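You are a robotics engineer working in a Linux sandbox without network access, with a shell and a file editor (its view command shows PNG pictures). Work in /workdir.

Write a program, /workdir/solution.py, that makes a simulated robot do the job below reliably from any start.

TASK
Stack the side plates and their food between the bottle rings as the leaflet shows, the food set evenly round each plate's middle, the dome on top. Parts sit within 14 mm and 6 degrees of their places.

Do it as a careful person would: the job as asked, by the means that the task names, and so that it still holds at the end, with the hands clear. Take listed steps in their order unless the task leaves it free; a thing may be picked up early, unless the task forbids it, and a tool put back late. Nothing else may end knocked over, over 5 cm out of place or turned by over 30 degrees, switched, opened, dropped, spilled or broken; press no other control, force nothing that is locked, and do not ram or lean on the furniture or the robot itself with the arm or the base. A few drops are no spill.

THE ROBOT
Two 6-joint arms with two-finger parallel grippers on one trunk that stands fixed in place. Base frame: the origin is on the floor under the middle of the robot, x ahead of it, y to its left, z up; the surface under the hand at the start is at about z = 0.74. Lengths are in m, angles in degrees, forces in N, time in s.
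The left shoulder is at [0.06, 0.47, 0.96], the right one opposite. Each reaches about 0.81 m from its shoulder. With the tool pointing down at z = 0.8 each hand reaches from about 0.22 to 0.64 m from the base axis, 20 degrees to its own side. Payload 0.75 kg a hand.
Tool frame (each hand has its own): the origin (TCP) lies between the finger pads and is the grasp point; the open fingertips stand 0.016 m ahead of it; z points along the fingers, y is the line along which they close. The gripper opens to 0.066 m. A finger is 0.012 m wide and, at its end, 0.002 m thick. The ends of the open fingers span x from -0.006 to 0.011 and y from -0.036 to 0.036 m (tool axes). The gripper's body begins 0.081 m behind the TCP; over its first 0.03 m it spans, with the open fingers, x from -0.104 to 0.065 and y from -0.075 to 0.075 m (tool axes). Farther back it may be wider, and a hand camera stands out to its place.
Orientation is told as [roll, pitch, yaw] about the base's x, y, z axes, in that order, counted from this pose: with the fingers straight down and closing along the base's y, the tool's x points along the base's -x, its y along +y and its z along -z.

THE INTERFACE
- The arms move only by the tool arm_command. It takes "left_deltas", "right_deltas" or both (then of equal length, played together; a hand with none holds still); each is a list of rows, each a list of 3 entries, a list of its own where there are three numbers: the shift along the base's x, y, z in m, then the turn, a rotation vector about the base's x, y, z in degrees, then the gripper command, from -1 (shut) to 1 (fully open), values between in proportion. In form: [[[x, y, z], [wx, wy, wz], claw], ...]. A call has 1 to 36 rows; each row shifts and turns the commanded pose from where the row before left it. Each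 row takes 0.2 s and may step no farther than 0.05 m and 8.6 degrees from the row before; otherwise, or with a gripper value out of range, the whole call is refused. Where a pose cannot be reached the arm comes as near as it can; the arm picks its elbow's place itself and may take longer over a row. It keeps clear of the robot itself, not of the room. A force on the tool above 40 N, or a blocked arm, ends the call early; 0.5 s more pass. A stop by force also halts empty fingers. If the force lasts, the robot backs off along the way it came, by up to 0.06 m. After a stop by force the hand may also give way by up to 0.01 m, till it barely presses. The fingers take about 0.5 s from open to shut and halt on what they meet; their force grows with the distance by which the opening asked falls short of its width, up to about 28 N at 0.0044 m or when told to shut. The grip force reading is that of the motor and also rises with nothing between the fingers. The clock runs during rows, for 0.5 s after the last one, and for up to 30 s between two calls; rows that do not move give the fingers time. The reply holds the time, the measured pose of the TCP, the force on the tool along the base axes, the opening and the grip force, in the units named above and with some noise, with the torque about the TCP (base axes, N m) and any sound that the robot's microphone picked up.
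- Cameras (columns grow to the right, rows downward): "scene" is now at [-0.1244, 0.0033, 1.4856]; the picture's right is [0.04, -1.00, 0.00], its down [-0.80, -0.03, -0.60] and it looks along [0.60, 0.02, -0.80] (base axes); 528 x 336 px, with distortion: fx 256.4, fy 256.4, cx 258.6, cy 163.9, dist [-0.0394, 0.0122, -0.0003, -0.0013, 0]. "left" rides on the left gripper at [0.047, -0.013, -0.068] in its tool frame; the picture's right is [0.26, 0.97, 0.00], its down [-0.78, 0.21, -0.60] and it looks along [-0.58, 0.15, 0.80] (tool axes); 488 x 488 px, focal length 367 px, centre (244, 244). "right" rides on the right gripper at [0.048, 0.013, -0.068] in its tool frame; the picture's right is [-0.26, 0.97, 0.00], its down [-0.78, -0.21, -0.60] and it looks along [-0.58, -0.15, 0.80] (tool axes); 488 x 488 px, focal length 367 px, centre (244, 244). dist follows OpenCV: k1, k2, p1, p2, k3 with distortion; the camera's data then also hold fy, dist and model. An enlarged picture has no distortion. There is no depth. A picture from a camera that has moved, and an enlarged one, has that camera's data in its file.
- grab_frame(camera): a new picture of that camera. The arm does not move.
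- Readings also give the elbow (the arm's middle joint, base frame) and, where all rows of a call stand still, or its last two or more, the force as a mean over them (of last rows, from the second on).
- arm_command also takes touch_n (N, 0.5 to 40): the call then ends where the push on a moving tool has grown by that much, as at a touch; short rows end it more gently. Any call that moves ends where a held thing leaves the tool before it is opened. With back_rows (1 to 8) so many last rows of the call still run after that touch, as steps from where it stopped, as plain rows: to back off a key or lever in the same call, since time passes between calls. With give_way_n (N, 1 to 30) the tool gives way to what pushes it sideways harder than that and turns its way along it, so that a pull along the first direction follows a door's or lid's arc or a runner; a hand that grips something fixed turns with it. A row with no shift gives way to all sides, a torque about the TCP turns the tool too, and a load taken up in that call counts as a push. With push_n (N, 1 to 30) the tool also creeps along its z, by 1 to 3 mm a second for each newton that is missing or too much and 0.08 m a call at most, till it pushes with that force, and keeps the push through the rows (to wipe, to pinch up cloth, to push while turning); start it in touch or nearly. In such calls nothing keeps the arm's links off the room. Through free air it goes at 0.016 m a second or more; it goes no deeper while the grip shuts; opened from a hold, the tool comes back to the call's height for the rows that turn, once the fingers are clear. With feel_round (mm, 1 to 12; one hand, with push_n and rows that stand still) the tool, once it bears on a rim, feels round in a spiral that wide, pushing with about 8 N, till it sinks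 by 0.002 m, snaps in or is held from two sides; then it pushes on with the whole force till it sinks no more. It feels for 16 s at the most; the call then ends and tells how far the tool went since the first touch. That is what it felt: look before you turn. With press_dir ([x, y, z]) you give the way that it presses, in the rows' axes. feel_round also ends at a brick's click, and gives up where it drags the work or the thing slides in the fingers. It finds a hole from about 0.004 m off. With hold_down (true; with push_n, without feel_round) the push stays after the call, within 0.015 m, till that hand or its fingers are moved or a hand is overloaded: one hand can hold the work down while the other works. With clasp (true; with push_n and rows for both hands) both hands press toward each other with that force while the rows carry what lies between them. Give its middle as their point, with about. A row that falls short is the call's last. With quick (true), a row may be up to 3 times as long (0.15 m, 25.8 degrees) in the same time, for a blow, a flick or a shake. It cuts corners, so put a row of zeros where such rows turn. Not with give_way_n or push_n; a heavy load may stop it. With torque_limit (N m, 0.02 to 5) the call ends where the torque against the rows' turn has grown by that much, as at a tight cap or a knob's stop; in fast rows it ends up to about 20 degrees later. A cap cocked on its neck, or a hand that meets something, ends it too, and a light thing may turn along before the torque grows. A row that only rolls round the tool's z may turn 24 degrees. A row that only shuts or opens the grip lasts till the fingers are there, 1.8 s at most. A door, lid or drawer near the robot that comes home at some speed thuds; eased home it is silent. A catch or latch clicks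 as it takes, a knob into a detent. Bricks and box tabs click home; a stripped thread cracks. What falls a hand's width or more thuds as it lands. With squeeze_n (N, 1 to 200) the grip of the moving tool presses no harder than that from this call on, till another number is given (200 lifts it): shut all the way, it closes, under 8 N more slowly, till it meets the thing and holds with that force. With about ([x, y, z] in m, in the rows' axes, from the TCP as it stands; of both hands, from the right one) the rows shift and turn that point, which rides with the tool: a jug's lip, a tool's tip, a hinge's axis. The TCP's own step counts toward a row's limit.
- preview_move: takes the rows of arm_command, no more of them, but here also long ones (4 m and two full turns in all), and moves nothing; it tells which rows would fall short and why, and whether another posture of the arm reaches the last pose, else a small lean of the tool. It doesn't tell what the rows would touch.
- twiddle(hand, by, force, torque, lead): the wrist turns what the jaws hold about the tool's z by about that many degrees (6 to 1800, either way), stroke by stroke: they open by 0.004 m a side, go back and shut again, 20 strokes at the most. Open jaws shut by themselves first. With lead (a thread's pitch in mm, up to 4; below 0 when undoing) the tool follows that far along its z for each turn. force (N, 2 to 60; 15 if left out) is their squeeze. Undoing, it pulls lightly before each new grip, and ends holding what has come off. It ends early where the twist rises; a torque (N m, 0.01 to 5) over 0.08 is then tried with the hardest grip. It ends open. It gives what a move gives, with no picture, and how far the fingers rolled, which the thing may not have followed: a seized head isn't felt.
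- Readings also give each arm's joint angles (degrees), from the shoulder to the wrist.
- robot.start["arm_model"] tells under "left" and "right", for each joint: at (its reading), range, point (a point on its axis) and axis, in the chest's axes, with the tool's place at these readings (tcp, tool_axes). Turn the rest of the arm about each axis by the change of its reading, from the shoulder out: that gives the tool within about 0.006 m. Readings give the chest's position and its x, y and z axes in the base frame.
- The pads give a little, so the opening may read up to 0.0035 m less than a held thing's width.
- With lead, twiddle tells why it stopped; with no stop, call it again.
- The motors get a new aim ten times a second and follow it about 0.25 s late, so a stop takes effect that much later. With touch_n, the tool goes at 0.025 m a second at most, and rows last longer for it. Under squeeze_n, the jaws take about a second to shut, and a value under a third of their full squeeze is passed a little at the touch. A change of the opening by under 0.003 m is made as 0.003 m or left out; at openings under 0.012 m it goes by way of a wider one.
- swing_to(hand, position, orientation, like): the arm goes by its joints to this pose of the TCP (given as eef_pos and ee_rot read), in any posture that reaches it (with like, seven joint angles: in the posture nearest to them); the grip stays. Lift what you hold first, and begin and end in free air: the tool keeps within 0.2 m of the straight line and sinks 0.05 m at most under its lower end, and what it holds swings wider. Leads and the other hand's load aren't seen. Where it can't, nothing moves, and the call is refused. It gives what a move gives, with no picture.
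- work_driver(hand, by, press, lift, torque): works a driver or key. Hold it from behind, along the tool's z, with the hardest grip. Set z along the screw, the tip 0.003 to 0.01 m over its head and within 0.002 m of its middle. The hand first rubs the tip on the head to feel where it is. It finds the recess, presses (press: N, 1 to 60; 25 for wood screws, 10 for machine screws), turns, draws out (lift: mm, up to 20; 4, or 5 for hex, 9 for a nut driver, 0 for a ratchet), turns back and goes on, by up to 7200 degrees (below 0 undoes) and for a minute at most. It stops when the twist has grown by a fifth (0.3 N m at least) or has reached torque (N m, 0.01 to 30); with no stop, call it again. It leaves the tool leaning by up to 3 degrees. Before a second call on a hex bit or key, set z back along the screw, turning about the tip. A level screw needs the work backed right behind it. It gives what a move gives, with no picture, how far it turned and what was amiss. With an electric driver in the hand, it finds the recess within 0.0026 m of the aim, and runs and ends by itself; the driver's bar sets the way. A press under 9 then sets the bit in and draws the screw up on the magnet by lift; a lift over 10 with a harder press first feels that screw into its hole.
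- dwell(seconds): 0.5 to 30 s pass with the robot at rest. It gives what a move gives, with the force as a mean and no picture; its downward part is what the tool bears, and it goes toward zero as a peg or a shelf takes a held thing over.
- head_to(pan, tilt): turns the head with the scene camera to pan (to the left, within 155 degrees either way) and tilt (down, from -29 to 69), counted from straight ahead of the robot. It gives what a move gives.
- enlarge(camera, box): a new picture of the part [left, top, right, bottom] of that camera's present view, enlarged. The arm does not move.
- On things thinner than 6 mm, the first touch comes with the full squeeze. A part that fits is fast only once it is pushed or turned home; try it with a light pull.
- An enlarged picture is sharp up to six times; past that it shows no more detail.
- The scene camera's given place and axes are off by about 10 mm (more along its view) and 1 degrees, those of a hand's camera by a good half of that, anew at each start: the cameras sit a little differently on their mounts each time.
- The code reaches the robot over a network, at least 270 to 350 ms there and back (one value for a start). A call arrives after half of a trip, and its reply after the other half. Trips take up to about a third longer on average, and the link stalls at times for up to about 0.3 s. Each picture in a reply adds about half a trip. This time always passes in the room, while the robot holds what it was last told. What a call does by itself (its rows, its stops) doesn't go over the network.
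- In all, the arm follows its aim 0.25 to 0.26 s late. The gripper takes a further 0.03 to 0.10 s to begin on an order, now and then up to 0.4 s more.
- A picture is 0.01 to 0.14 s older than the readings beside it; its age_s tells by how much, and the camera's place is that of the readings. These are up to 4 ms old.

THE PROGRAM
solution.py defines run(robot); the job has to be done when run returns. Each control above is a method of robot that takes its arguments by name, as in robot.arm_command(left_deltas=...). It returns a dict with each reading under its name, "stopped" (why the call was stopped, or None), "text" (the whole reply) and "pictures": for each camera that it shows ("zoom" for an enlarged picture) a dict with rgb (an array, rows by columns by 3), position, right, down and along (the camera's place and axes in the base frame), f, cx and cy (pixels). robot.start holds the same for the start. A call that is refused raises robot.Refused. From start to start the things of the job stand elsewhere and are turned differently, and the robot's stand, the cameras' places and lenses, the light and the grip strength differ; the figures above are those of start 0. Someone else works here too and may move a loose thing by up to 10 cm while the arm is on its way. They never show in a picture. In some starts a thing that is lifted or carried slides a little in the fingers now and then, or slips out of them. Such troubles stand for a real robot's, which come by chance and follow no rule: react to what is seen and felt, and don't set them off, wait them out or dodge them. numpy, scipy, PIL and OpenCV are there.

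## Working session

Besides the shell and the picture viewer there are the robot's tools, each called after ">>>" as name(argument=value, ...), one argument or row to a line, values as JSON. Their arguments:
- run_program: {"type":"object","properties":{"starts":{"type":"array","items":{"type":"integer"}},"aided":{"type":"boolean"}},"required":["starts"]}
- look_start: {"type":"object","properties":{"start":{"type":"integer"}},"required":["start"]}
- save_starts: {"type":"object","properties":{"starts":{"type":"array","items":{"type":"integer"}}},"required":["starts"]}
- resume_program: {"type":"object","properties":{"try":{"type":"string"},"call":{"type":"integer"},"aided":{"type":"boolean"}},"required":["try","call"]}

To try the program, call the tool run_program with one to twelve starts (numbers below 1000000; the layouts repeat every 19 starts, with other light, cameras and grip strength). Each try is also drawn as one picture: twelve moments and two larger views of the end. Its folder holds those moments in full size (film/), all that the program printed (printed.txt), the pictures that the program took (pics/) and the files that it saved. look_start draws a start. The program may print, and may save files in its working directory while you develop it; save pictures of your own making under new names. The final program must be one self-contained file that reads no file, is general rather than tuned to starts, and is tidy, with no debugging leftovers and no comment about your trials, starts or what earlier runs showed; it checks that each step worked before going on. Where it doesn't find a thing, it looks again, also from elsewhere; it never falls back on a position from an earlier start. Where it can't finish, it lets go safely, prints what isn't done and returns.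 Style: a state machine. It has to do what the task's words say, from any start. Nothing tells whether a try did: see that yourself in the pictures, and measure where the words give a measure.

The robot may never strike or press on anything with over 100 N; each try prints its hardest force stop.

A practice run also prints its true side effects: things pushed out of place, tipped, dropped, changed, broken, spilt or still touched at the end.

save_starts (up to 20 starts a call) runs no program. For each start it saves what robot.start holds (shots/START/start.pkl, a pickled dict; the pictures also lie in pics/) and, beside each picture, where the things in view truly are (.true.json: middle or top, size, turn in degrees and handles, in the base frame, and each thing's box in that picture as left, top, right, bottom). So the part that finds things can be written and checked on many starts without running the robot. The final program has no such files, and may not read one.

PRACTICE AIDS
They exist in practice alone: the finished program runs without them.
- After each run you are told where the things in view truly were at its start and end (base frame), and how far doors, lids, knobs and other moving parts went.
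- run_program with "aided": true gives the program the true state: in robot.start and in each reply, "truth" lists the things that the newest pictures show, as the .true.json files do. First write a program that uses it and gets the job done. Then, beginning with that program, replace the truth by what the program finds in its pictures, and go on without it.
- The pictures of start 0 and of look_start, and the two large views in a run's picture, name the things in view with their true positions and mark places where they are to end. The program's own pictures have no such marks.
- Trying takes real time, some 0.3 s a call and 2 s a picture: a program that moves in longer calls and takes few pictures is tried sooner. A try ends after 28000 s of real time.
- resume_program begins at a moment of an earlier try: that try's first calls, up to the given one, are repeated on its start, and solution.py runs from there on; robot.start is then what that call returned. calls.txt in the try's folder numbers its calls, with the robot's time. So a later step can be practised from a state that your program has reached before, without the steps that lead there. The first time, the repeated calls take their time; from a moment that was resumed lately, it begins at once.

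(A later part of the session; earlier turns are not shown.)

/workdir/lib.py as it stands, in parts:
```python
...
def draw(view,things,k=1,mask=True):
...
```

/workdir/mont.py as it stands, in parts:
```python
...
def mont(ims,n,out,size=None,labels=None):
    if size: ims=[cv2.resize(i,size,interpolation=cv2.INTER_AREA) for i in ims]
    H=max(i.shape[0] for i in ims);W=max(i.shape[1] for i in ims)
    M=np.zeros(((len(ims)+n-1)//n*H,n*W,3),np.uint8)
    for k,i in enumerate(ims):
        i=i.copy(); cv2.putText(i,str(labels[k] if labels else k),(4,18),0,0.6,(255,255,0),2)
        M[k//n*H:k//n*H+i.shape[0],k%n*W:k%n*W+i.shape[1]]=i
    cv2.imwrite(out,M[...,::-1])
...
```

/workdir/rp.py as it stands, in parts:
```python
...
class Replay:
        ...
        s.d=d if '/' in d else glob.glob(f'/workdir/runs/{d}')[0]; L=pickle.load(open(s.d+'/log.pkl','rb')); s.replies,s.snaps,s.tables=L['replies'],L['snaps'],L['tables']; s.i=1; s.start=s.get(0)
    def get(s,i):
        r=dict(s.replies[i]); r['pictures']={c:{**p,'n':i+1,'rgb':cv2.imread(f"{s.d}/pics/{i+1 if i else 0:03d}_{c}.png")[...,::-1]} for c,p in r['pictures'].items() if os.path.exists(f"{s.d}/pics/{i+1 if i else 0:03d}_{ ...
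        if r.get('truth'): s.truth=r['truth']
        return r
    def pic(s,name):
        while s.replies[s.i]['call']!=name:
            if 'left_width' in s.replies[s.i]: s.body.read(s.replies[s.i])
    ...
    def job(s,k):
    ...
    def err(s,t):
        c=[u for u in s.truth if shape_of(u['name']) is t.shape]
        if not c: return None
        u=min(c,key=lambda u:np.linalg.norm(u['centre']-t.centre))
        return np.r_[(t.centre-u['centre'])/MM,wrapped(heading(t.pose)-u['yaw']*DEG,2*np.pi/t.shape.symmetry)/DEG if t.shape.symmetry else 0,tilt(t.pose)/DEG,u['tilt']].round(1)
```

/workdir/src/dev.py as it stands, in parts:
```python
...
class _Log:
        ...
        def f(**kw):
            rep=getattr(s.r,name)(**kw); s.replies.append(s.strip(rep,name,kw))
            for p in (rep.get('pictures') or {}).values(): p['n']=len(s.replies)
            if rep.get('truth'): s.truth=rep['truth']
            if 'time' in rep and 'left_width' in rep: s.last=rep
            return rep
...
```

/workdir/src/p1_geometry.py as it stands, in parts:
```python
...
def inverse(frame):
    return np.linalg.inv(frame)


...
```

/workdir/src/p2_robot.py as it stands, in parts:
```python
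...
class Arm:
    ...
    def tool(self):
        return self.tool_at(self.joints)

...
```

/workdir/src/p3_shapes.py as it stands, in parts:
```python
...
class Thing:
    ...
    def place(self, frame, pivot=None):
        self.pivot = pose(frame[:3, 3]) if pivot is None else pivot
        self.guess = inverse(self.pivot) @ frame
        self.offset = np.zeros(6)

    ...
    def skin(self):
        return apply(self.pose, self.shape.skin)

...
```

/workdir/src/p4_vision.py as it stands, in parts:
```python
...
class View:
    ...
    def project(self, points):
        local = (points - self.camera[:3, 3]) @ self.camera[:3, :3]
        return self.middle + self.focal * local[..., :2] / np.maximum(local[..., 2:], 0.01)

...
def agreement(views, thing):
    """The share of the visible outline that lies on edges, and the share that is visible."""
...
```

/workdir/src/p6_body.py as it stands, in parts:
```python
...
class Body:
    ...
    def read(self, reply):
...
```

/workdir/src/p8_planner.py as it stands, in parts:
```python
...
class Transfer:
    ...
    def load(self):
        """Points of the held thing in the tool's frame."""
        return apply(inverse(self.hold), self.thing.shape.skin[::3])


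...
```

>>> run_program(
  starts=[0,4],
  aided=true,
)

```text
start 0: the program ran to its end; ended at 619 s after 313 calls; force stops 0; side effects: none; picture: runs/011_start0/film.png
truly, at the start (base frame, m): navy side plate middle [0.574, -0.143, 0.75], turned -88.0 degrees; pale blue side plate middle [0.58, 0.109, 0.75], turned -91.0 degrees; patterned side plate middle [0.69, -0.382, 0.75], turned -89.0 degrees; bottle ring middle [0.46, 0.328, 0.77], turned -84.0 degrees; bottle ring middle [0.372, 0.134, 0.77], turned -93.0 degrees; bottle dome middle [0.447, -0.439, 0.792], turned 107.0 degrees; apple piece middle [0.407, -0.063, 0.764], turned -94.0 degrees; apple piece middle [0.351, -0.065, 0.764], turned -94.0 degrees; apple piece middle [0.412, -0.148, 0.764], turned -88.0 degrees; brownie middle [0.299, -0.131, 0.758], turned 86.0 degrees; brownie middle [0.433, -0.294, 0.76], turned -157.0 degrees; mini pepper middle [0.354, -0.215, 0.761], turned 5.0 degrees; mini pepper middle [0.311, -0.295, 0.752], turned 112.0 degrees; snack board middle [0.381, -0.154, 0.745], turned -88.0 degrees
truly, at the end (base frame, m): navy side plate middle [0.635, -0.196, 0.75], turned -86.0 degrees; pale blue side plate middle [0.58, 0.109, 0.75], turned -91.0 degrees; patterned side plate middle [0.69, -0.382, 0.75], turned -89.0 degrees; bottle ring middle [0.46, 0.328, 0.77], turned -84.0 degrees; bottle ring middle [0.372, 0.134, 0.77], turned -93.0 degrees; bottle dome middle [0.447, -0.439, 0.792], turned 107.0 degrees; apple piece middle [0.407, -0.063, 0.764], turned -94.0 degrees; apple piece middle [0.351, -0.065, 0.764], turned -94.0 degrees; apple piece middle [0.412, -0.148, 0.764], turned -88.0 degrees; brownie middle [0.299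, -0.131, 0.758], turned 86.0 degrees; brownie middle [0.433, -0.294, 0.76], turned -157.0 degrees; mini pepper middle [0.354, -0.215, 0.761], turned 5.0 degrees; mini pepper middle [0.311, -0.295, 0.752], turned 112.0 degrees
 [0s]
 48 c214 grip     navy(-2 -5 -1 y0 t0/1) open 3.8 F[-8. -7.  4.] [0s]
 49 c220 lift     navy(-0 -3 -19 y0 t0/1) open 3.8 F[  2.   2. -10.] [0s]
lift: the navy plate does not show in the hand
 50 c223 recover  navy(-0 -2 -29 y0 t0/1) open 3.8 [0s]
recover: the navy plate does not show in the hand
 51 c226 recover  navy(-2 -2 -41 y0 t0/1) open 3.8 [0s]
recover: the navy plate does not show in the hand
 52 c229 recover  navy(-7 -2 -0 y0 t0/0) open 17.1 [0s]
 53 c232 survey   n=14 brow(-0 -2 -4 y1 t27/18) [1s]
 54 c238 decide   right navy plate cost 2.6 w4/20 to [ 52.9 -61.9  75. ] [0s]
 55 c238 approach navy(-2 -1 -0 y0 t0/0) open 65.8 [0s]
 56 c242 grip     navy(-1 -4 -1 y0 t0/1) open 3.8 F[5. 4. 1.] [0s]
 57 c250 lift     navy(5 -1 -18 y0 t0/1) open 3.8 F[  5.   4. -10.] [0s]
lift: the navy plate does not show in the hand
 58 c253 recover  navy(4 -2 -29 y0 t0/1) open 3.8 [0s]
recover: the navy plate does not show in the hand
 59 c256 recover  navy(5 -1 -40 y0 t0/2) open 3.8 [0s]
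recover: the navy plate does not show in the hand
 60 c259 recover  navy(1 -3 -0 y0 t0/0) open 17.1 [0s]
 61 c262 survey   n=14 brow(-0 -2 -4 y1 t27/18) [1s]
 62 c268 decide   right navy plate cost 2.6 w4/20 to [ 52.9 -61.9  75. ] [0s]
 63 c268 approach navy(-2 -1 -0 y0 t0/0) open 66.1 [0s]
 64 c272 grip     navy(-1 -1 -0 y0 t0/0) open 4.2 F[-4. -3.  1.] [0s]
 65 c278 lift     navy(3 2 -18 y0 t0/1) open 3.8 F[  4.   2. -10.] [0s]
lift: the navy plate does not show in the hand
 66 c281 recover  navy(4 3 -27 y0 t0/1) open 3.8 [0s]
recover: the navy plate does not show in the hand
 67 c284 recover  navy(3 3 -38 y0 t0/1) open 3.8 [0s]
recover: the navy plate does not show in the hand
 68 c287 recover  navy(0 2 -0 y0 t0/0) open 17.8 [0s]
 69 c290 survey   n=14 brow(-0 -2 -4 y1 t27/18) [1s]
 70 c296 decide   right navy plate cost 2.7 w4/20 to [ 52.9 -61.9  75. ] [0s]
 71 c296 approach navy(-1 -1 -0 y0 t0/0) open 66.1 [0s]
 72 c300 grip     navy(-2 -2 -0 y0 t0/0) open 4.2 F[-1.  0.  4.] [0s]
 73 c305 lift     navy(-0 3 -20 y0 t0/1) open 3.8 F[ 6.  5. -9.] [0s]
lift: the navy plate does not show in the hand
 74 c308 recover  navy(-0 3 -20 y0 t0/1) open 3.8 [0s]
Not done (the navy plate does not show in the hand). Still to be stacked: navy plate, apple piece, apple piece, apple piece, bottle ring, pale blue plate, brownie, brownie, bottle ring, patterned plate, pepper, pepper, dome.
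 75 c308 finish   navy(-4 2 -0 y0 t0/0) open 66.1 [0s]
moves 10 mishaps 26 calls 314 sim 618.3 real 448

start 4: the program ran to its end; ended at 2055 s after 1084 calls; force stops 0; side effects: none; picture: runs/011_start4/film.png
truly, at the start (base frame, m): navy side plate middle [0.591, 0.033, 0.75], turned -71.0 degrees; pale blue side plate middle [0.592, 0.299, 0.75], turned -77.0 degrees; patterned side plate middle [0.589, -0.245, 0.75], turned 77.0 degrees; bottle ring middle [0.385, 0.44, 0.77], turned -87.0 degrees; bottle ring middle [0.378, 0.214, 0.77], turned -89.0 degrees; bottle dome middle [0.379, -0.262, 0.792], turned -85.0 degrees; apple piece middle [0.412, 0.085, 0.764], turned -95.0 degrees; apple piece middle [0.356, 0.085, 0.764], turned -95.0 degrees; apple piece middle [0.414, 0.0, 0.764], turned -90.0 degrees; brownie middle [0.307, 0.007, 0.759], turned 91.0 degrees; brownie middle [0.415, -0.09, 0.763], turned -85.0 degrees; mini pepper middle [0.354, -0.065, 0.761], turned 4.0 degrees; mini pepper middle [0.354, -0.113, 0.761], turned 6.0 degrees; snack board middle [0.383, -0.005, 0.745], turned -90.0 degrees; stacking leaflet middle [0.851, 0.365, 0.873], turned -92.0 degrees
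truly, at the end (base frame, m): navy side plate middle [0.472, -0.457, 0.75], turned 140.0 degrees; pale blue side plate middle [0.467, -0.454, 0.816], turned 159.0 degrees; patterned side plate middle [0.589, -0.245, 0.75], turned 77.0 degrees; bottle ring middle [0.471, -0.457, 0.776], turned -90.0 degrees; bottle ring middle [0.378, 0.214, 0.77], turned -89.0 degrees; bottle dome middle [0.379, -0.262, 0.792], turned -85.0 degrees; apple piece middle [0.444, -0.471, 0.76], turned -60.0 degrees; apple piece middle [0.474, -0.427, 0.76], turned -179.0 degrees; brownie middle [0.307, 0.007, 0.759], turned 91.0 degrees; brownie middle [0.49, -0.455, 0.825], turned -101.0 degrees; mini pepper middle [0.354, -0.065, 0.761], turned 4.0 degrees; mini pepper middle [0.354, -0.113, 0.761], turned 6.0 degrees
0. -0.] [0s]
245 c958 lift     brow(-0 -2 -1 y8 t12/0) open 38.2 F[ 0.  0. -6.] [0s]
246 c961 carry    brow(1 -3 -1 y11 t3/12) open 38.2 F[ 0. -1.  3.] [0s]
247 c965 set_down brow(1 -4 -2 y10 t0/0) open 52.3 goal-err brow(1 -3 0 y10 t0/0) F[-1. -1. -6.] [0s]
248 c971 check    brow(-1 -2 -0 y-0 t0/0) open 66.0 goal-err brow(1 -3 0 y10 t0/0) [0s]
249 c974 survey   n=14 appl(3 -1 -0 y4 t0/0) brow(-2 -0 0 y-4 t24/22) [1s]
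250 c979 decide   right brownie cost 0.2 w45/61 to [ 49.  -45.6  82.5] [0s]
251 c979 approach brow(-1 -2 0 y-1 t0/0) open 66.0 [0s]
252 c983 grip     brow(-1 -1 0 y0 t0/0) open 38.4 F[-1. -0.  3.] [0s]
253 c992 lift     brow(-1 -2 -0 y6 t11/0) open 38.4 F[-0.  0. -6.] [0s]
254 c995 carry    brow(0 -4 -1 y9 t5/11) open 38.4 F[11.  1. -2.] [0s]
255 c999 set_down brow(1 -3 0 y8 t1/0) open 51.4 goal-err brow(-2 -2 0 y8 t0/0) F[-1. -0. -6.] [0s]
256 c1008 check    brow(-1 -1 -1 y-1 t0/0) open 66.0 goal-err brow(-2 -2 0 y8 t0/0) [0s]
257 c1011 survey   n=14 appl(3 -1 -0 y4 t0/0) brow(-2 -0 0 y-4 t24/22) [1s]
258 c1016 decide   right brownie cost 0.2 w45/61 to [ 49.  -45.6  82.5] [0s]
259 c1016 approach brow(-1 -1 -0 y-1 t0/0) open 66.0 [0s]
260 c1020 grip     brow(-1 -0 1 y0 t0/0) open 38.4 F[6. 1. 4.] [0s]
261 c1030 lift     brow(0 -2 -1 y6 t12/0) open 38.4 F[-0.  1. -6.] [0s]
262 c1033 carry    brow(1 -3 -1 y9 t4/12) open 38.4 F[4. 1. 2.] [0s]
263 c1037 set_down brow(-1 -4 -1 y9 t1/0) open 51.6 goal-err brow(1 -2 0 y9 t0/0) F[-1. -1. -6.] [0s]
264 c1044 check    brow(-2 -2 -0 y0 t0/0) open 65.5 goal-err brow(1 -2 0 y9 t0/0) [0s]
265 c1047 survey   n=14 appl(3 -1 -0 y4 t0/0) brow(-2 -0 0 y-4 t24/22) [1s]
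266 c1052 decide   right brownie cost 0.2 w45/61 to [ 49.  -45.6  82.5] [0s]
267 c1052 approach brow(-2 -2 0 y0 t0/0) open 65.5 [0s]
268 c1056 grip     brow(-1 -1 0 y0 t0/0) open 37.9 F[-1. -2.  1.] [0s]
269 c1063 lift     brow(0 -3 -2 y7 t12/0) open 37.9 F[ 1. -1. -5.] [0s]
270 c1066 carry    brow(1 -4 -1 y11 t4/12) open 37.9 F[ 3.  0. -2.] [0s]
271 c1070 set_down brow(0 -4 -0 y11 t1/0) open 51.8 goal-err brow(-0 -1 0 y11 t0/0) F[ 1.  0. -5.] [0s]
272 c1076 check    brow(-2 -2 0 y0 t0/0) open 65.8 goal-err brow(-0 -1 0 y11 t0/0) [0s]
273 c1079 survey   n=14 appl(3 -1 -0 y4 t0/0) brow(-2 -0 0 y-4 t24/22) [1s]
274 c1084 decide   [0s]
Not done (the brownie does not stay in its place). Still to be stacked: brownie, brownie, bottle ring, patterned plate, pepper, pepper, dome.
275 c1084 finish   [0s]
moves 31 mishaps 24 calls 1085 sim 2052.4 real 1769
```

```bash
cd /workdir; head -16 runs/011_start0/printed.txt | cut -c1-420; echo; head -175 runs/011_start4/printed.txt | grep -v ' survey \| recover ' | cut -c1-330
```

```text
  0 c0   start    [0s]
  1 c4   calibrate n=14 pale(-1 1 -1 y0 t0/0) navy(-3 -1 -0 y0 t0/0) patt(-0 -2 -1 y0 t0/0) bott(-1 1 -1 y-1 t0/0) bott(-2 2 0 y-1 t0/0) dome(-2 -2 -0 y-0 t0/0) boar - appl(-3 0 -1 y-0 t0/0) appl(-3 -0 -1 y-2 t0/0) appl(-3 -1 -1 y-2 t0/0) brow(-0 -2 -4 y1 t27/18) brow(-3 -1 -1 y0 t22/20) pepp(-3 -0 -0 y1 t0/5) pepp(-3 -1 -1 y0 t0/39)
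   left [-0.5 -0.4 -0.1  1.2  0.5 -2.1  1.   2.4 -0.2  0.1  0.5 -0.1  9.5  4.5 -1.   0.  -0.  -0.2]
   right [ -1.    0.7  -0.5   3.1   1.5  -2.6   0.4  -3.1   1.6   0.2  -0.3  -0.1   2.1   2.1 -10.9  -0.   -0.3  -0.1]
   head [-9.5  1.4  1.9 -0.2 -0.7  0.4] [30s]
  2 c58  decide   right navy plate cost 2.6 w4/20 to [ 52.9 -61.9  75. ] [0s]
  3 c58  approach navy(-2 -2 -0 y0 t0/0) open 66.1 [0s]
  4 c62  grip     navy(-2 0 -1 y0 t0/1) open 3.8 F[-7. -6.  2.] [0s]
  5 c68  lift     navy(-1 3 -22 y0 t0/0) open 3.8 F[  3.   6. -10.] [0s]
lift: the navy plate does not show in the hand
  6 c71  recover  navy(-0 4 -32 y0 t0/0) open 3.8 [0s]
recover: the navy plate does not show in the hand
  7 c74  recover  navy(1 6 -42 y0 t0/0) open 3.8 [0s]
recover: the navy plate does not show in the hand
  8 c77  recover  navy(-2 5 -0 y0 t0/0) open 17.1 [0s]
  9 c80  survey   n=14 brow(-0 -2 -4 y1 t27/18) [1s]

  0 c0   start    [0s]
  1 c4   calibrate n=14 pale(1 1 -1 y0 t1/0) navy(-0 -0 -0 y0 t0/0) patt(3 -2 -2 y0 t0/0) bott(1 4 -1 y-0 t0/0) bott(1 2 -2 y-1 t0/0) dome(0 -2 -2 y-0 t0/0) boar - appl(-0 -0 -1 y-4 t0/0) appl(0 -0 -1 y-5 t0/0) appl(-0 -1 -1 y-6 t0/0) brow(-1 -1 -0 y0 t0/0) brow(-2 -0 0 y-4 t24/23) pepp(-1 -1 -0 y-0 t1/5) pepp(-1 -0 -0 y-1 t0/5)
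   left [-0.8  0.1 -0.2  2.6 -0.5  2.3 -2.3  1.4  1.4 -0.   0.2 -0.1 -6.4 -2.6  8.2 -0.3 -0.1 -0.3]
   right [-0.3 -0.4  0.5  0.1 -0.5  1.  -1.4  1.3  1.  -0.3  0.1 -0.  -1.2 -0.4 -2.4  0.2  0.3  0. ]
   head [  8.1 -10.3  -1.8   0.7  -0.4  -0.1] [25s]
  2 c56  decide   right navy plate cost 2.5 w4/20 to [ 47.3 -45.9  75. ] [0s]
  3 c56  approach navy(1 0 -2 y0 t1/0) open 66.0 [0s]
  4 c60  grip     navy(0 1 -3 y0 t1/1) open 4.8 F[-12. -12.   4.] [0s]
  5 c66  lift     navy(2 -0 -2 y0 t0/0) open 4.6 F[ 8. 10. -9.] [0s]
  6 c69  carry    navy(-1 -2 -1 y0 t2/1) open 4.8 F[-12.  -5.  -1.] [0s]
  7 c74  set_down navy(0 -2 -0 y0 t0/0) open 18.7 goal-err navy(1 -2 0 y0 t0/0) F[ 2. -0. -4.] [0s]
  8 c79  check    navy(-1 -1 0 y0 t0/0) open 66.0 goal-err navy(1 -2 0 y0 t0/0) [0s]
 10 c87  decide   right apple piece cost 1.6 w28/44 to [ 49.7 -47.3  75.9] [1s]
 11 c87  approach appl(2 0 -1 y-1 t0/0) open 66.0 [0s]
 12 c91  grip     appl(1 0 -1 y-1 t0/0) open 25.2 F[-2. -2.  2.] [0s]
 13 c97  lift     appl(0 -1 -1 y-2 t6/0) open 25.2 F[-1. -1. -6.] [0s]
 14 c100 carry    appl(-2 -2 1 y0 t5/6) open 25.2 F[ 3. -1.  3.] [0s]
 15 c105 set_down appl(-4 -2 1 y0 t0/0) open 38.2 goal-err appl(-4 -2 -1 y0 t0/0) F[-0.  0. -6.] [0s]
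 16 c112 check    appl(-2 -2 -0 y-0 t0/0) open 66.0 goal-err appl(-4 -2 -1 y0 t0/0) [0s]
 18 c120 decide   right apple piece cost 4.5 w28/44 to [ 47.1 -42.9  75.9] [1s]
 19 c120 approach appl(2 0 -1 y0 t0/0) open 66.0 [0s]
 20 c124 grip     appl(3 -1 -1 y0 t0/0) open 25.0 F[2. 3. 1.] [0s]
 21 c130 lift     appl(1 -1 -2 y-3 t11/0) open 25.0 F[ 6.  9. -5.] [0s]
 22 c133 carry    appl(-3 -2 2 y-2 t4/11) open 25.0 F[-8. -1.  2.] [0s]
 23 c137 set_down appl(-1 -1 1 y-1 t0/0) open 38.9 goal-err appl(-3 -2 -1 y-1 t0/0) F[ 8.  1. -5.] [0s]
 24 c144 check    appl(0 -1 -0 y1 t0/0) open 66.0 goal-err appl(-3 -2 -1 y-1 t0/0) [0s]
 26 c152 decide   right apple piece cost 7.9 w28/44 to [ 48.9 -13.9  75.4] [1s]
 27 c152 approach appl(2 0 -1 y-1 t0/0) open 66.0 [0s]
 28 c156 grip     appl(3 -1 -1 y0 t0/0) open 23.5 F[5. 5. 1.] [0s]
 29 c166 lift     appl(2 -1 -0 y-1 t3/1) open 23.5 F[-0. -1. -6.] [0s]
 30 c169 carry    appl(-2 -1 3 y-3 t6/3) open 23.5 F[-3. -2.  2.] [0s]
 31 c176 set_down appl(-2 -3 2 y-2 t1/0) open 36.5 goal-err appl(-2 -2 -1 y-2 t0/0) F[10.  9. -4.] [0s]
 32 c182 check    appl(0 -2 -1 y-0 t0/0) open 65.5 goal-err appl(-2 -2 -1 y-2 t0/0) [0s]
 34 c190 decide   right apple piece cost 0.7 w28/44 to [ 44.5 -47.3  75.9] [0s]
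 35 c190 approach appl(-0 -2 -1 y-0 t0/0) open 65.5 [0s]
 36 c194 grip     appl(1 -1 -1 y2 t0/0) open 26.9 F[2. 1. 1.] [0s]
 37 c202 lift     appl(-0 -2 1 y-2 t7/0) open 26.9 F[ 1.  1. -6.] [0s]
 38 c205 carry    appl(-0 -2 1 y-2 t7/0) open 26.9 F[ 1.  1. -6.] [0s]
carry: the apple piece cannot be set down as it is held
 40 c208 carry    appl(-1 -2 2 y-3 t9/0) open 26.9 F[-0.  0. -6.] [0s]
carry: the apple piece cannot be set down as it is held
 42 c211 carry    appl(-2 -2 2 y-4 t10/0) open 26.9 F[-1. -1. -5.] [0s]
carry: the apple piece cannot be set down as it is held
 45 c220 decide   right apple piece cost 0.7 w28/44 to [ 44.5 -47.3  75.9] [0s]
 46 c220 approach appl(1 -2 -1 y-0 t0/0) open 66.0 [0s]
 47 c224 grip     appl(-1 -4 -1 y-0 t0/0) open 25.7 F[-2. -3.  3.] [0s]
 48 c229 lift     appl(-1 -3 1 y-3 t7/0) open 25.7 F[-1. -1. -7.] [0s]
 49 c232 carry    appl(-1 -3 1 y-3 t7/0) open 25.7 F[-1. -1. -7.] [0s]
carry: the apple piece cannot be set down as it is held
 51 c235 carry    appl(-0 -2 1 y-3 t8/0) open 25.7 F[-1. -1. -6.] [0s]
carry: the apple piece cannot be set down as it is held
 53 c238 carry    appl(-0 -2 2 y-4 t10/0) open 25.7 F[-0. -0. -5.] [0s]
carry: the apple piece cannot be set down as it is held
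 56 c247 decide   right apple piece cost 0.7 w28/44 to [ 44.5 -47.3  75.9] [0s]
 57 c247 approach appl(0 -2 -1 y-1 t0/0) open 65.8 [0s]
 58 c251 grip     appl(-2 -3 -1 y0 t0/0) open 26.2 F[8. 5. 0.] [0s]
 59 c259 lift     appl(-1 -2 2 y-3 t8/0) open 26.2 F[ 7.  4. -5.] [0s]
 60 c262 carry    appl(-1 -2 2 y-3 t8/0) open 26.2 F[ 7.  4. -5.] [0s]
carry: the apple piece cannot be set down as it is held
 62 c265 carry    appl(-1 -3 2 y-4 t10/0) open 26.2 F[-0. -0. -6.] [0s]
carry: the apple piece cannot be set down as it is held
 64 c268 carry    appl(-1 -2 2 y-4 t10/0) open 26.2 F[ 6.  4. -4.] [0s]
carry: the apple piece cannot be set down as it is held
 67 c277 decide   right apple piece cost 0.7 w28/44 to [ 44.5 -47.3  75.9] [0s]
 68 c277 approach appl(0 -2 -1 y-1 t0/0) open 66.0 [0s]
 69 c281 grip     appl(-2 -4 -1 y-0 t0/0) open 26.2 F[-3. -3.  1.] [0s]
 70 c286 lift     appl(-1 -2 2 y-3 t8/0) open 26.2 F[ 5.  2. -6.] [0s]
 71 c289 carry    appl(-1 -2 2 y-3 t8/0) open 26.2 F[ 5.  2. -6.] [0s]
carry: the apple piece cannot be set down as it is held
 73 c292 carry    appl(-1 -2 1 y-3 t9/1) open 26.2 F[ 0. -1. -5.] [0s]
carry: the apple piece cannot be set down as it is held
 75 c295 carry    appl(-1 -2 2 y-4 t10/0) open 26.2 F[ 6.  4. -5.] [0s]
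carry: the apple piece cannot be set down as it is held
 78 c304 decide   right apple piece cost 0.7 w28/44 to [ 44.5 -47.3  75.9] [0s]
 79 c304 approach appl(-0 -2 -1 y-1 t0/0) open 66.0 [0s]
 80 c311 grip     appl(-0 -2 -1 y-1 t0/0) open 26.2 F[13.  9.  0.] [0s]
 81 c317 lift     appl(-1 -2 1 y-2 t7/0) open 26.2 F[-2.  0. -5.] [0s]
 82 c320 carry    appl(-1 -2 1 y-2 t7/0) open 26.2 F[-2.  0. -5.] [0s]
carry: the apple piece cannot be set down as it is held
 84 c323 carry    appl(-1 -2 2 y-3 t9/0) open 26.2 F[-1.  0. -6.] [0s]
carry: the apple piece cannot be set down as it is held
 86 c326 carry    appl(-1 -2 1 y-4 t9/1) open 26.2 F[10.  7. -4.] [0s]
carry: the apple piece cannot be set down as it is held
 89 c335 decide   right apple piece cost 0.8 w28/44 to [ 44.5 -47.3  75.9] [0s]
 90 c335 approach appl(1 -2 -1 y-1 t0/0) open 66.0 [0s]
 91 c339 grip     appl(1 -3 -1 y-0 t0/0) open 26.4 F[-3. -1.  0.] [0s]
 92 c346 lift     appl(-1 -3 1 y-3 t7/1) open 26.4 F[ 0. -1. -6.] [0s]
 93 c349 carry    appl(-1 -3 1 y-3 t7/1) open 26.4 F[ 0. -1. -6.] [0s]
carry: the apple piece cannot be set down as it is held
 95 c352 carry    appl(-1 -2 2 y-3 t8/1) open 26.4 F[-0. -0. -5.] [0s]
carry: the apple piece cannot be set down as it is held
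 97 c355 carry    appl(-0 -2 2 y-4 t9/1) open 26.4 F[ 1.  1. -6.] [0s]
carry: the apple piece cannot be set down as it is held
100 c364 decide   right apple piece cost 0.8 w28/44 to [ 44.5 -47.3  75.9] [0s]
101 c364 approach appl(1 -2 -1 y-1 t0/0) open 66.0 [0s]
102 c371 grip     appl(3 -2 -1 y0 t0/0) open 26.6 F[-5. -4.  3.] [0s]
103 c379 lift     appl(-1 -2 1 y-2 t6/1) open 26.6 F[ 5.  3. -6.] [0s]
104 c382 carry    appl(-1 -2 1 y-2 t6/1) open 26.6 F[ 5.  3. -6.] [0s]
carry: the apple piece cannot be set down as it is held
106 c385 carry    appl(-1 -2 2 y-3 t8/1) open 26.6 F[ 2. -0. -6.] [0s]
carry: the apple piece cannot be set down as it is held
108 c388 carry    appl(-1 -2 1 y-3 t8/1) open 26.6 F[ 1. -1. -6.] [0s]
carry: the apple piece cannot be set down as it is held
111 c397 decide   right apple piece cost 0.8 w28/44 to [ 44.5 -47.3  75.9] [0s]
112 c397 approach appl(1 -2 -1 y-1 t0/0) open 65.8 [0s]
113 c401 grip     appl(-1 -4 -1 y-1 t0/0) open 25.4 F[-1.  0.  2.] [0s]
114 c406 lift     appl(-1 -2 1 y-3 t7/1) open 25.4 F[ 0. -0. -6.] [0s]
115 c409 carry    appl(-2 0 1 y0 t1/4) open 25.4 F[-9.  1.  1.] [1s]
116 c419 set_down appl(-2 0 1 y1 t0/0) open 38.4 goal-err appl(-1 -0 -1 y1 t0/0) F[-2. -2. -5.] [0s]
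117 c425 check    appl(-2 -1 -0 y0 t0/0) open 65.5 goal-err appl(-1 -0 -1 y1 t0/0) [0s]
119 c433 decide   left bottle ring cost 8.0 w2/18 to [53.7 -0.3 77. ] [1s]
120 c433 approach bott(-1 2 2 y-0 t0/0) open 66.0 [0s]
121 c440 grip     bott(-1 1 2 y-0 t0/0) open 1.7 F[ 3. -0.  5.] [0s]
122 c444 lift     bott(0 2 1 y-0 t0/0) open 1.7 F[-1. -1. -6.] [0s]
123 c447 carry    bott(-0 1 1 y-0 t1/0) open 1.7 F[ 11. -11.  -4.] [0s]
124 c452 set_down bott(-2 1 -3 y-1 t0/0) open 14.6 goal-err bott(-1 -0 0 y-1 t0/0) F[ 13. -12.  -3.] [0s]
125 c460 check    bott(0 -0 1 y-0 t0/0) open 66.0 goal-err bott(-1 -0 0 y-1 t0/0) [0s]
127 c468 decide   right bottle ring cost 2.7 w2/18 to [ 47.  -45.8  77.6] [1s]
128 c468 approach bott(1 -1 0 y-0 t1/0) open 65.5 [0s]
129 c473 grip     bott(-1 -3 0 y-0 t1/0) open 1.9 F[10. 11.  3.] [0s]
130 c479 lift     bott(-1 -1 1 y-0 t1/0) open 1.7 F[-1.  1. -6.] [0s]
131 c482 carry    bott(-1 -2 0 y0 t0/0) open 1.7 F[1. 2. 3.] [0s]
132 c486 set_down bott(-1 -3 1 y-0 t0/0) open 15.6 goal-err bott(-2 -1 0 y0 t0/0) F[-2. -1. -6.] [0s]
133 c492 check    bott(-1 -1 0 y0 t1/0) open 66.0 goal-err bott(-2 -1 0 y0 t0/0) [0s]
135 c500 decide   right bottle ring cost 0.8 w2/18 to [ 68.1 -41.1  77. ] [0s]
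136 c500 approach bott(-1 -2 -0 y-0 t0/0) open 66.0 [0s]
137 c505 grip     bott(-0 -2 -0 y-0 t0/0) open 1.7 F[9. 1. 0.] [0s]
138 c511 lift     bott(-2 -2 1 y-0 t0/0) open 1.7 F[ 1.  0. -4.] [0s]
139 c514 carry    bott(-2 -2 1 y-0 t1/0) open 1.7 F[-1. -0. -4.] [0s]
140 c518 set_down bott(-2 -2 1 y-0 t0/0) open 14.6 goal-err bott(-1 -1 0 y0 t0/0) F[-1.  0. -6.] [0s]
141 c526 check    bott(-0 -2 0 y-0 t0/0) open 66.0 goal-err bott(-1 -1 0 y0 t0/0) [0s]
143 c534 decide   right apple piece cost 1.8 w28/44 to [ 49.6 -47.3  75.9] [0s]
144 c534 approach appl(-1 -1 -1 y0 t0/0) open 66.0 [0s]
145 c538 grip     appl(1 -0 -1 y0 t0/0) open 26.6 F[0. 1. 4.] [0s]
146 c543 lift     appl(-1 -0 1 y1 t3/1) open 26.6 F[-2.  0. -6.] [0s]
147 c546 carry    appl(-1 -0 1 y1 t3/1) open 26.6 F[-2.  0. -6.] [0s]
carry: the apple piece cannot be set down as it is held
149 c549 carry    appl(-2 -0 0 y1 t3/0) open 26.6 F[-2.  0. -6.] [0s]
```

```bash
cd /workdir && cat > sv.py <<'E'
"sv.py run k1,k2..: replay states and draw the close views with the resulting belief"
from rp import *
def capture(j):
    got=[]; f=j.close_views
    def g(*a,**k): v=f(*a,**k); got.append(v); return v
    j.close_views=g; return got
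def crop(view,things,t,size=440,pad=1.5,mask=True):
    p=view.project(t.skin()[::9]); c=(p.min(0)+p.max(0))/2; h=max((p.max(0)-p.min(0)).max()*pad/2,30); h=min(h,260)
    H,W=view.clear.shape; c=np.clip(c,np.minimum(h,[W/2,H/2]),np.maximum([W-h,H-h],[W/2,H/2]))
    k=size/(2*h); im=draw(view,things,k,mask); x,y=((c-h)*k).astype(int).clip(0)
    return np.ascontiguousarray(im[y:y+size,x:x+size])
if __name__=='__main__':
  ims=[];lab=[]
  for spec in sys.argv[1:]:
    d,ks=spec.split(':'); r=Replay(d)
    for k in eval('['+ks+']'):
        j=r.job(k); got=capture(j); t=j.move.thing; n=r.snaps[k]['state']
        try: getattr(j,n)()
        except Mishap as e:
            print(k,e)
            if j.holding: t.place(j.move.arm.tool@inverse(j.move.hold))
        print(k,n,t.shape.name,r.err(t),[np.round(agreement([v],t),2) for v in got[-1]])
        for v in got[-1]: ims.append(crop(v,[t],t)); lab.append(f'{k} {n}')
  mont(ims,4,'v/o.png',None,lab)
E
python3 sv.py 011_start0:5 011_start4:21,37,245,246,248
```

```text
Traceback (most recent call last):
  File "/workdir/sv.py", line 18, in <module>
    try: getattr(j,n)()
         ~~~~~~~~~~~~^^
  File "/workdir/src/p9_job.py", line 296, in lift
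    self.measure_hold()
    ~~~~~~~~~~~~~~~~~^^
  File "/workdir/src/p9_job.py", line 135, in measure_hold
    views = self.close_views(move.arm.tool @ inverse(move.hold))
  File "/workdir/sv.py", line 5, in g
    def g(*a,**k): v=f(*a,**k); got.append(v); return v
                     ~^^^^^^^^
  File "/workdir/src/p9_job.py", line 130, in close_views
    return [self.body.hand_view(self.move.arm), self.body.scene_view(points)]
            ~~~~~~~~~~~~~~~~~~~^^^^^^^^^^^^^^^
  File "/workdir/src/p6_body.py", line 177, in hand_view
    picture = self.robot.grab_frame(camera=arm.name)['pictures'][arm.name]
              ~~~~~~~~~~~~~~~~~~~~~~~~~~~~~~~~~~~~~~~~~~~~~~~~~~^^^^^^^^^^
KeyError: 'right'
```

View /workdir/v/o.png

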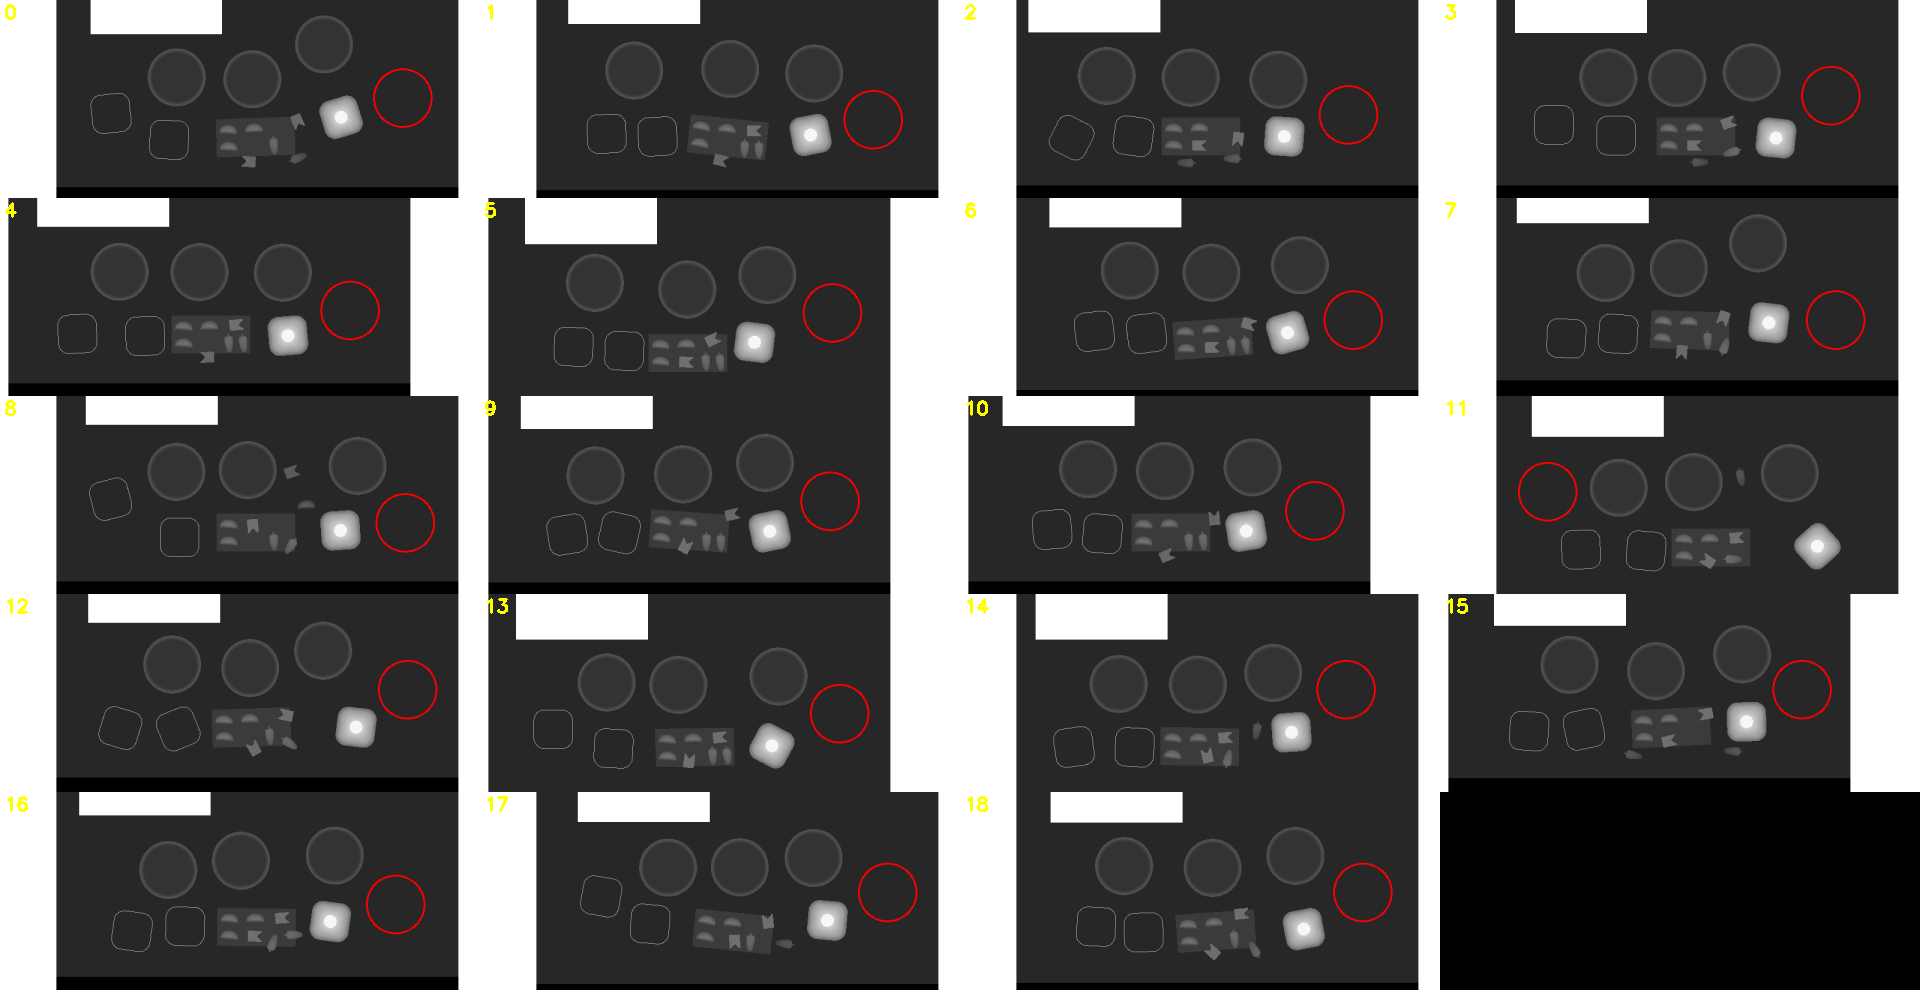

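```bash
cd /workdir && ls runs/011_start0/pics | head -60 | tr '\n' ' '; ls runs/011_start0/pics | wc -l; ls runs/011_start4/pics | wc -l; head -14 runs/011_start0/calls.txt; du -sh runs/011*; df -h . | tail -1; python3 - <<'E'
import pickle
L=pickle.load(open('runs/011_start0/log.pkl','rb'))
print([(i,r['call'],list(r['pictures'])) for i,r in enumerate(L['replies'][:16])])
E
```

```text
000_left.json 000_left.png 000_right.json 000_right.png 000_scene.json 000_scene.png 005_zoom.json 005_zoom.png 006_zoom.json 006_zoom.png 007_zoom.json 007_zoom.png 008_zoom.json 008_zoom.png 011_left.json 011_left.png 013_left.json 013_left.png 016_left.json 016_left.png 019_left.json 019_left.png 022_left.json 022_left.png 025_left.json 025_left.png 028_left.json 028_left.png 031_left.json 031_left.png 034_left.json 034_left.png 037_left.json 037_left.png 046_right.json 046_right.png 050_right.json 050_right.png 053_right.json 053_right.png 056_right.json 056_right.png 058_right.json 058_right.png 061_right.json 061_right.png 064_right.json 064_right.png 066_right.json 066_right.png 070_right.json 070_right.png 074_right.json 074_right.png 078_zoom.json 078_zoom.png 079_zoom.json 079_zoom.png 080_zoom.json 080_zoom.png 272
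844
1 4.7 s arm_command
2 8.0 s arm_command
3 9.4 s head_to
4 9.7 s enlarge
5 10.2 s enlarge
6 10.8 s enlarge
7 11.2 s enlarge
8 25.5 s arm_command
9 25.8 s grab_frame
10 30.1 s arm_command
11 30.4 s grab_frame
12 35.9 s arm_command
13 36.3 s grab_frame
14 43.8 s arm_command
42M	runs/011_start0
137M	runs/011_start4
/dev/vda        252G  2.2G   80G   3% /
[(0, 'start', ['scene', 'right', 'left']), (1, 'arm_command', []), (2, 'arm_command', []), (3, 'head_to', []), (4, 'enlarge', ['zoom']), (5, 'enlarge', ['zoom']), (6, 'enlarge', ['zoom']), (7, 'enlarge', ['zoom']), (8, 'arm_command', []), (9, 'grab_frame', ['left']), (10, 'arm_command', []), (11, 'grab_frame', ['left']), (12, 'arm_command', []), (13, 'grab_frame', ['left']), (14, 'arm_command', []), (15, 'grab_frame', ['left'])]
```

```bash
cd /workdir && python3 - <<'E'
s=open('rp.py').read()
a=s.index('    def get(s,i):'); b=s.index("        if r.get('truth')")
s=s[:a]+'''    def get(s,i):
        if not hasattr(s,'files'):
            F=sorted(glob.glob(s.d+'/pics/*.png'),key=lambda f:int(os.path.basename(f).split('_')[0]))[3:]
            s.files=dict(zip([k for k,r in enumerate(s.replies) if k and r['pictures']],F))
        r=dict(s.replies[i]); r['pictures']={c:{**p,'n':i+1,'rgb':cv2.imread(s.files[i] if i else f"{s.d}/pics/000_{c}.png")[...,::-1]} for c,p in r['pictures'].items()}
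'''+s[b:]
open('rp.py','w').write(s)
E
python3 sv.py 011_start0:5 011_start4:21,37,245,246,248
```

```text
5 the navy plate does not show in the hand
5 lift navy plate [-2.   1.5 -2.   0.   0.6  0. ] [array([0.61, 0.06]), array([0.74, 0.07])]
21 lift apple piece [ 0.8 -0.9 -1.9 -2.7 10.5  0. ] [array([0.68, 0.78]), array([0.44, 0.49])]
37 lift apple piece [-0.1 -1.6  1.2 -1.8  6.8  0. ] [array([0.83, 0.74]), array([0.77, 0.13])]
245 lift brownie [-0.3 -2.5 -1.   7.7 12.3  0. ] [array([0.79, 0.57]), array([0.6 , 0.43])]
246 carry brownie [ 1.2 -3.3 -1.1 10.6  3.1 12. ] [array([0.79, 0.57]), array([0.75, 0.31])]
248 check brownie [-0.8 -1.8 -0.3 -0.4  0.   0. ] [array([0.91, 1.  ]), array([0.83, 0.93])]
```

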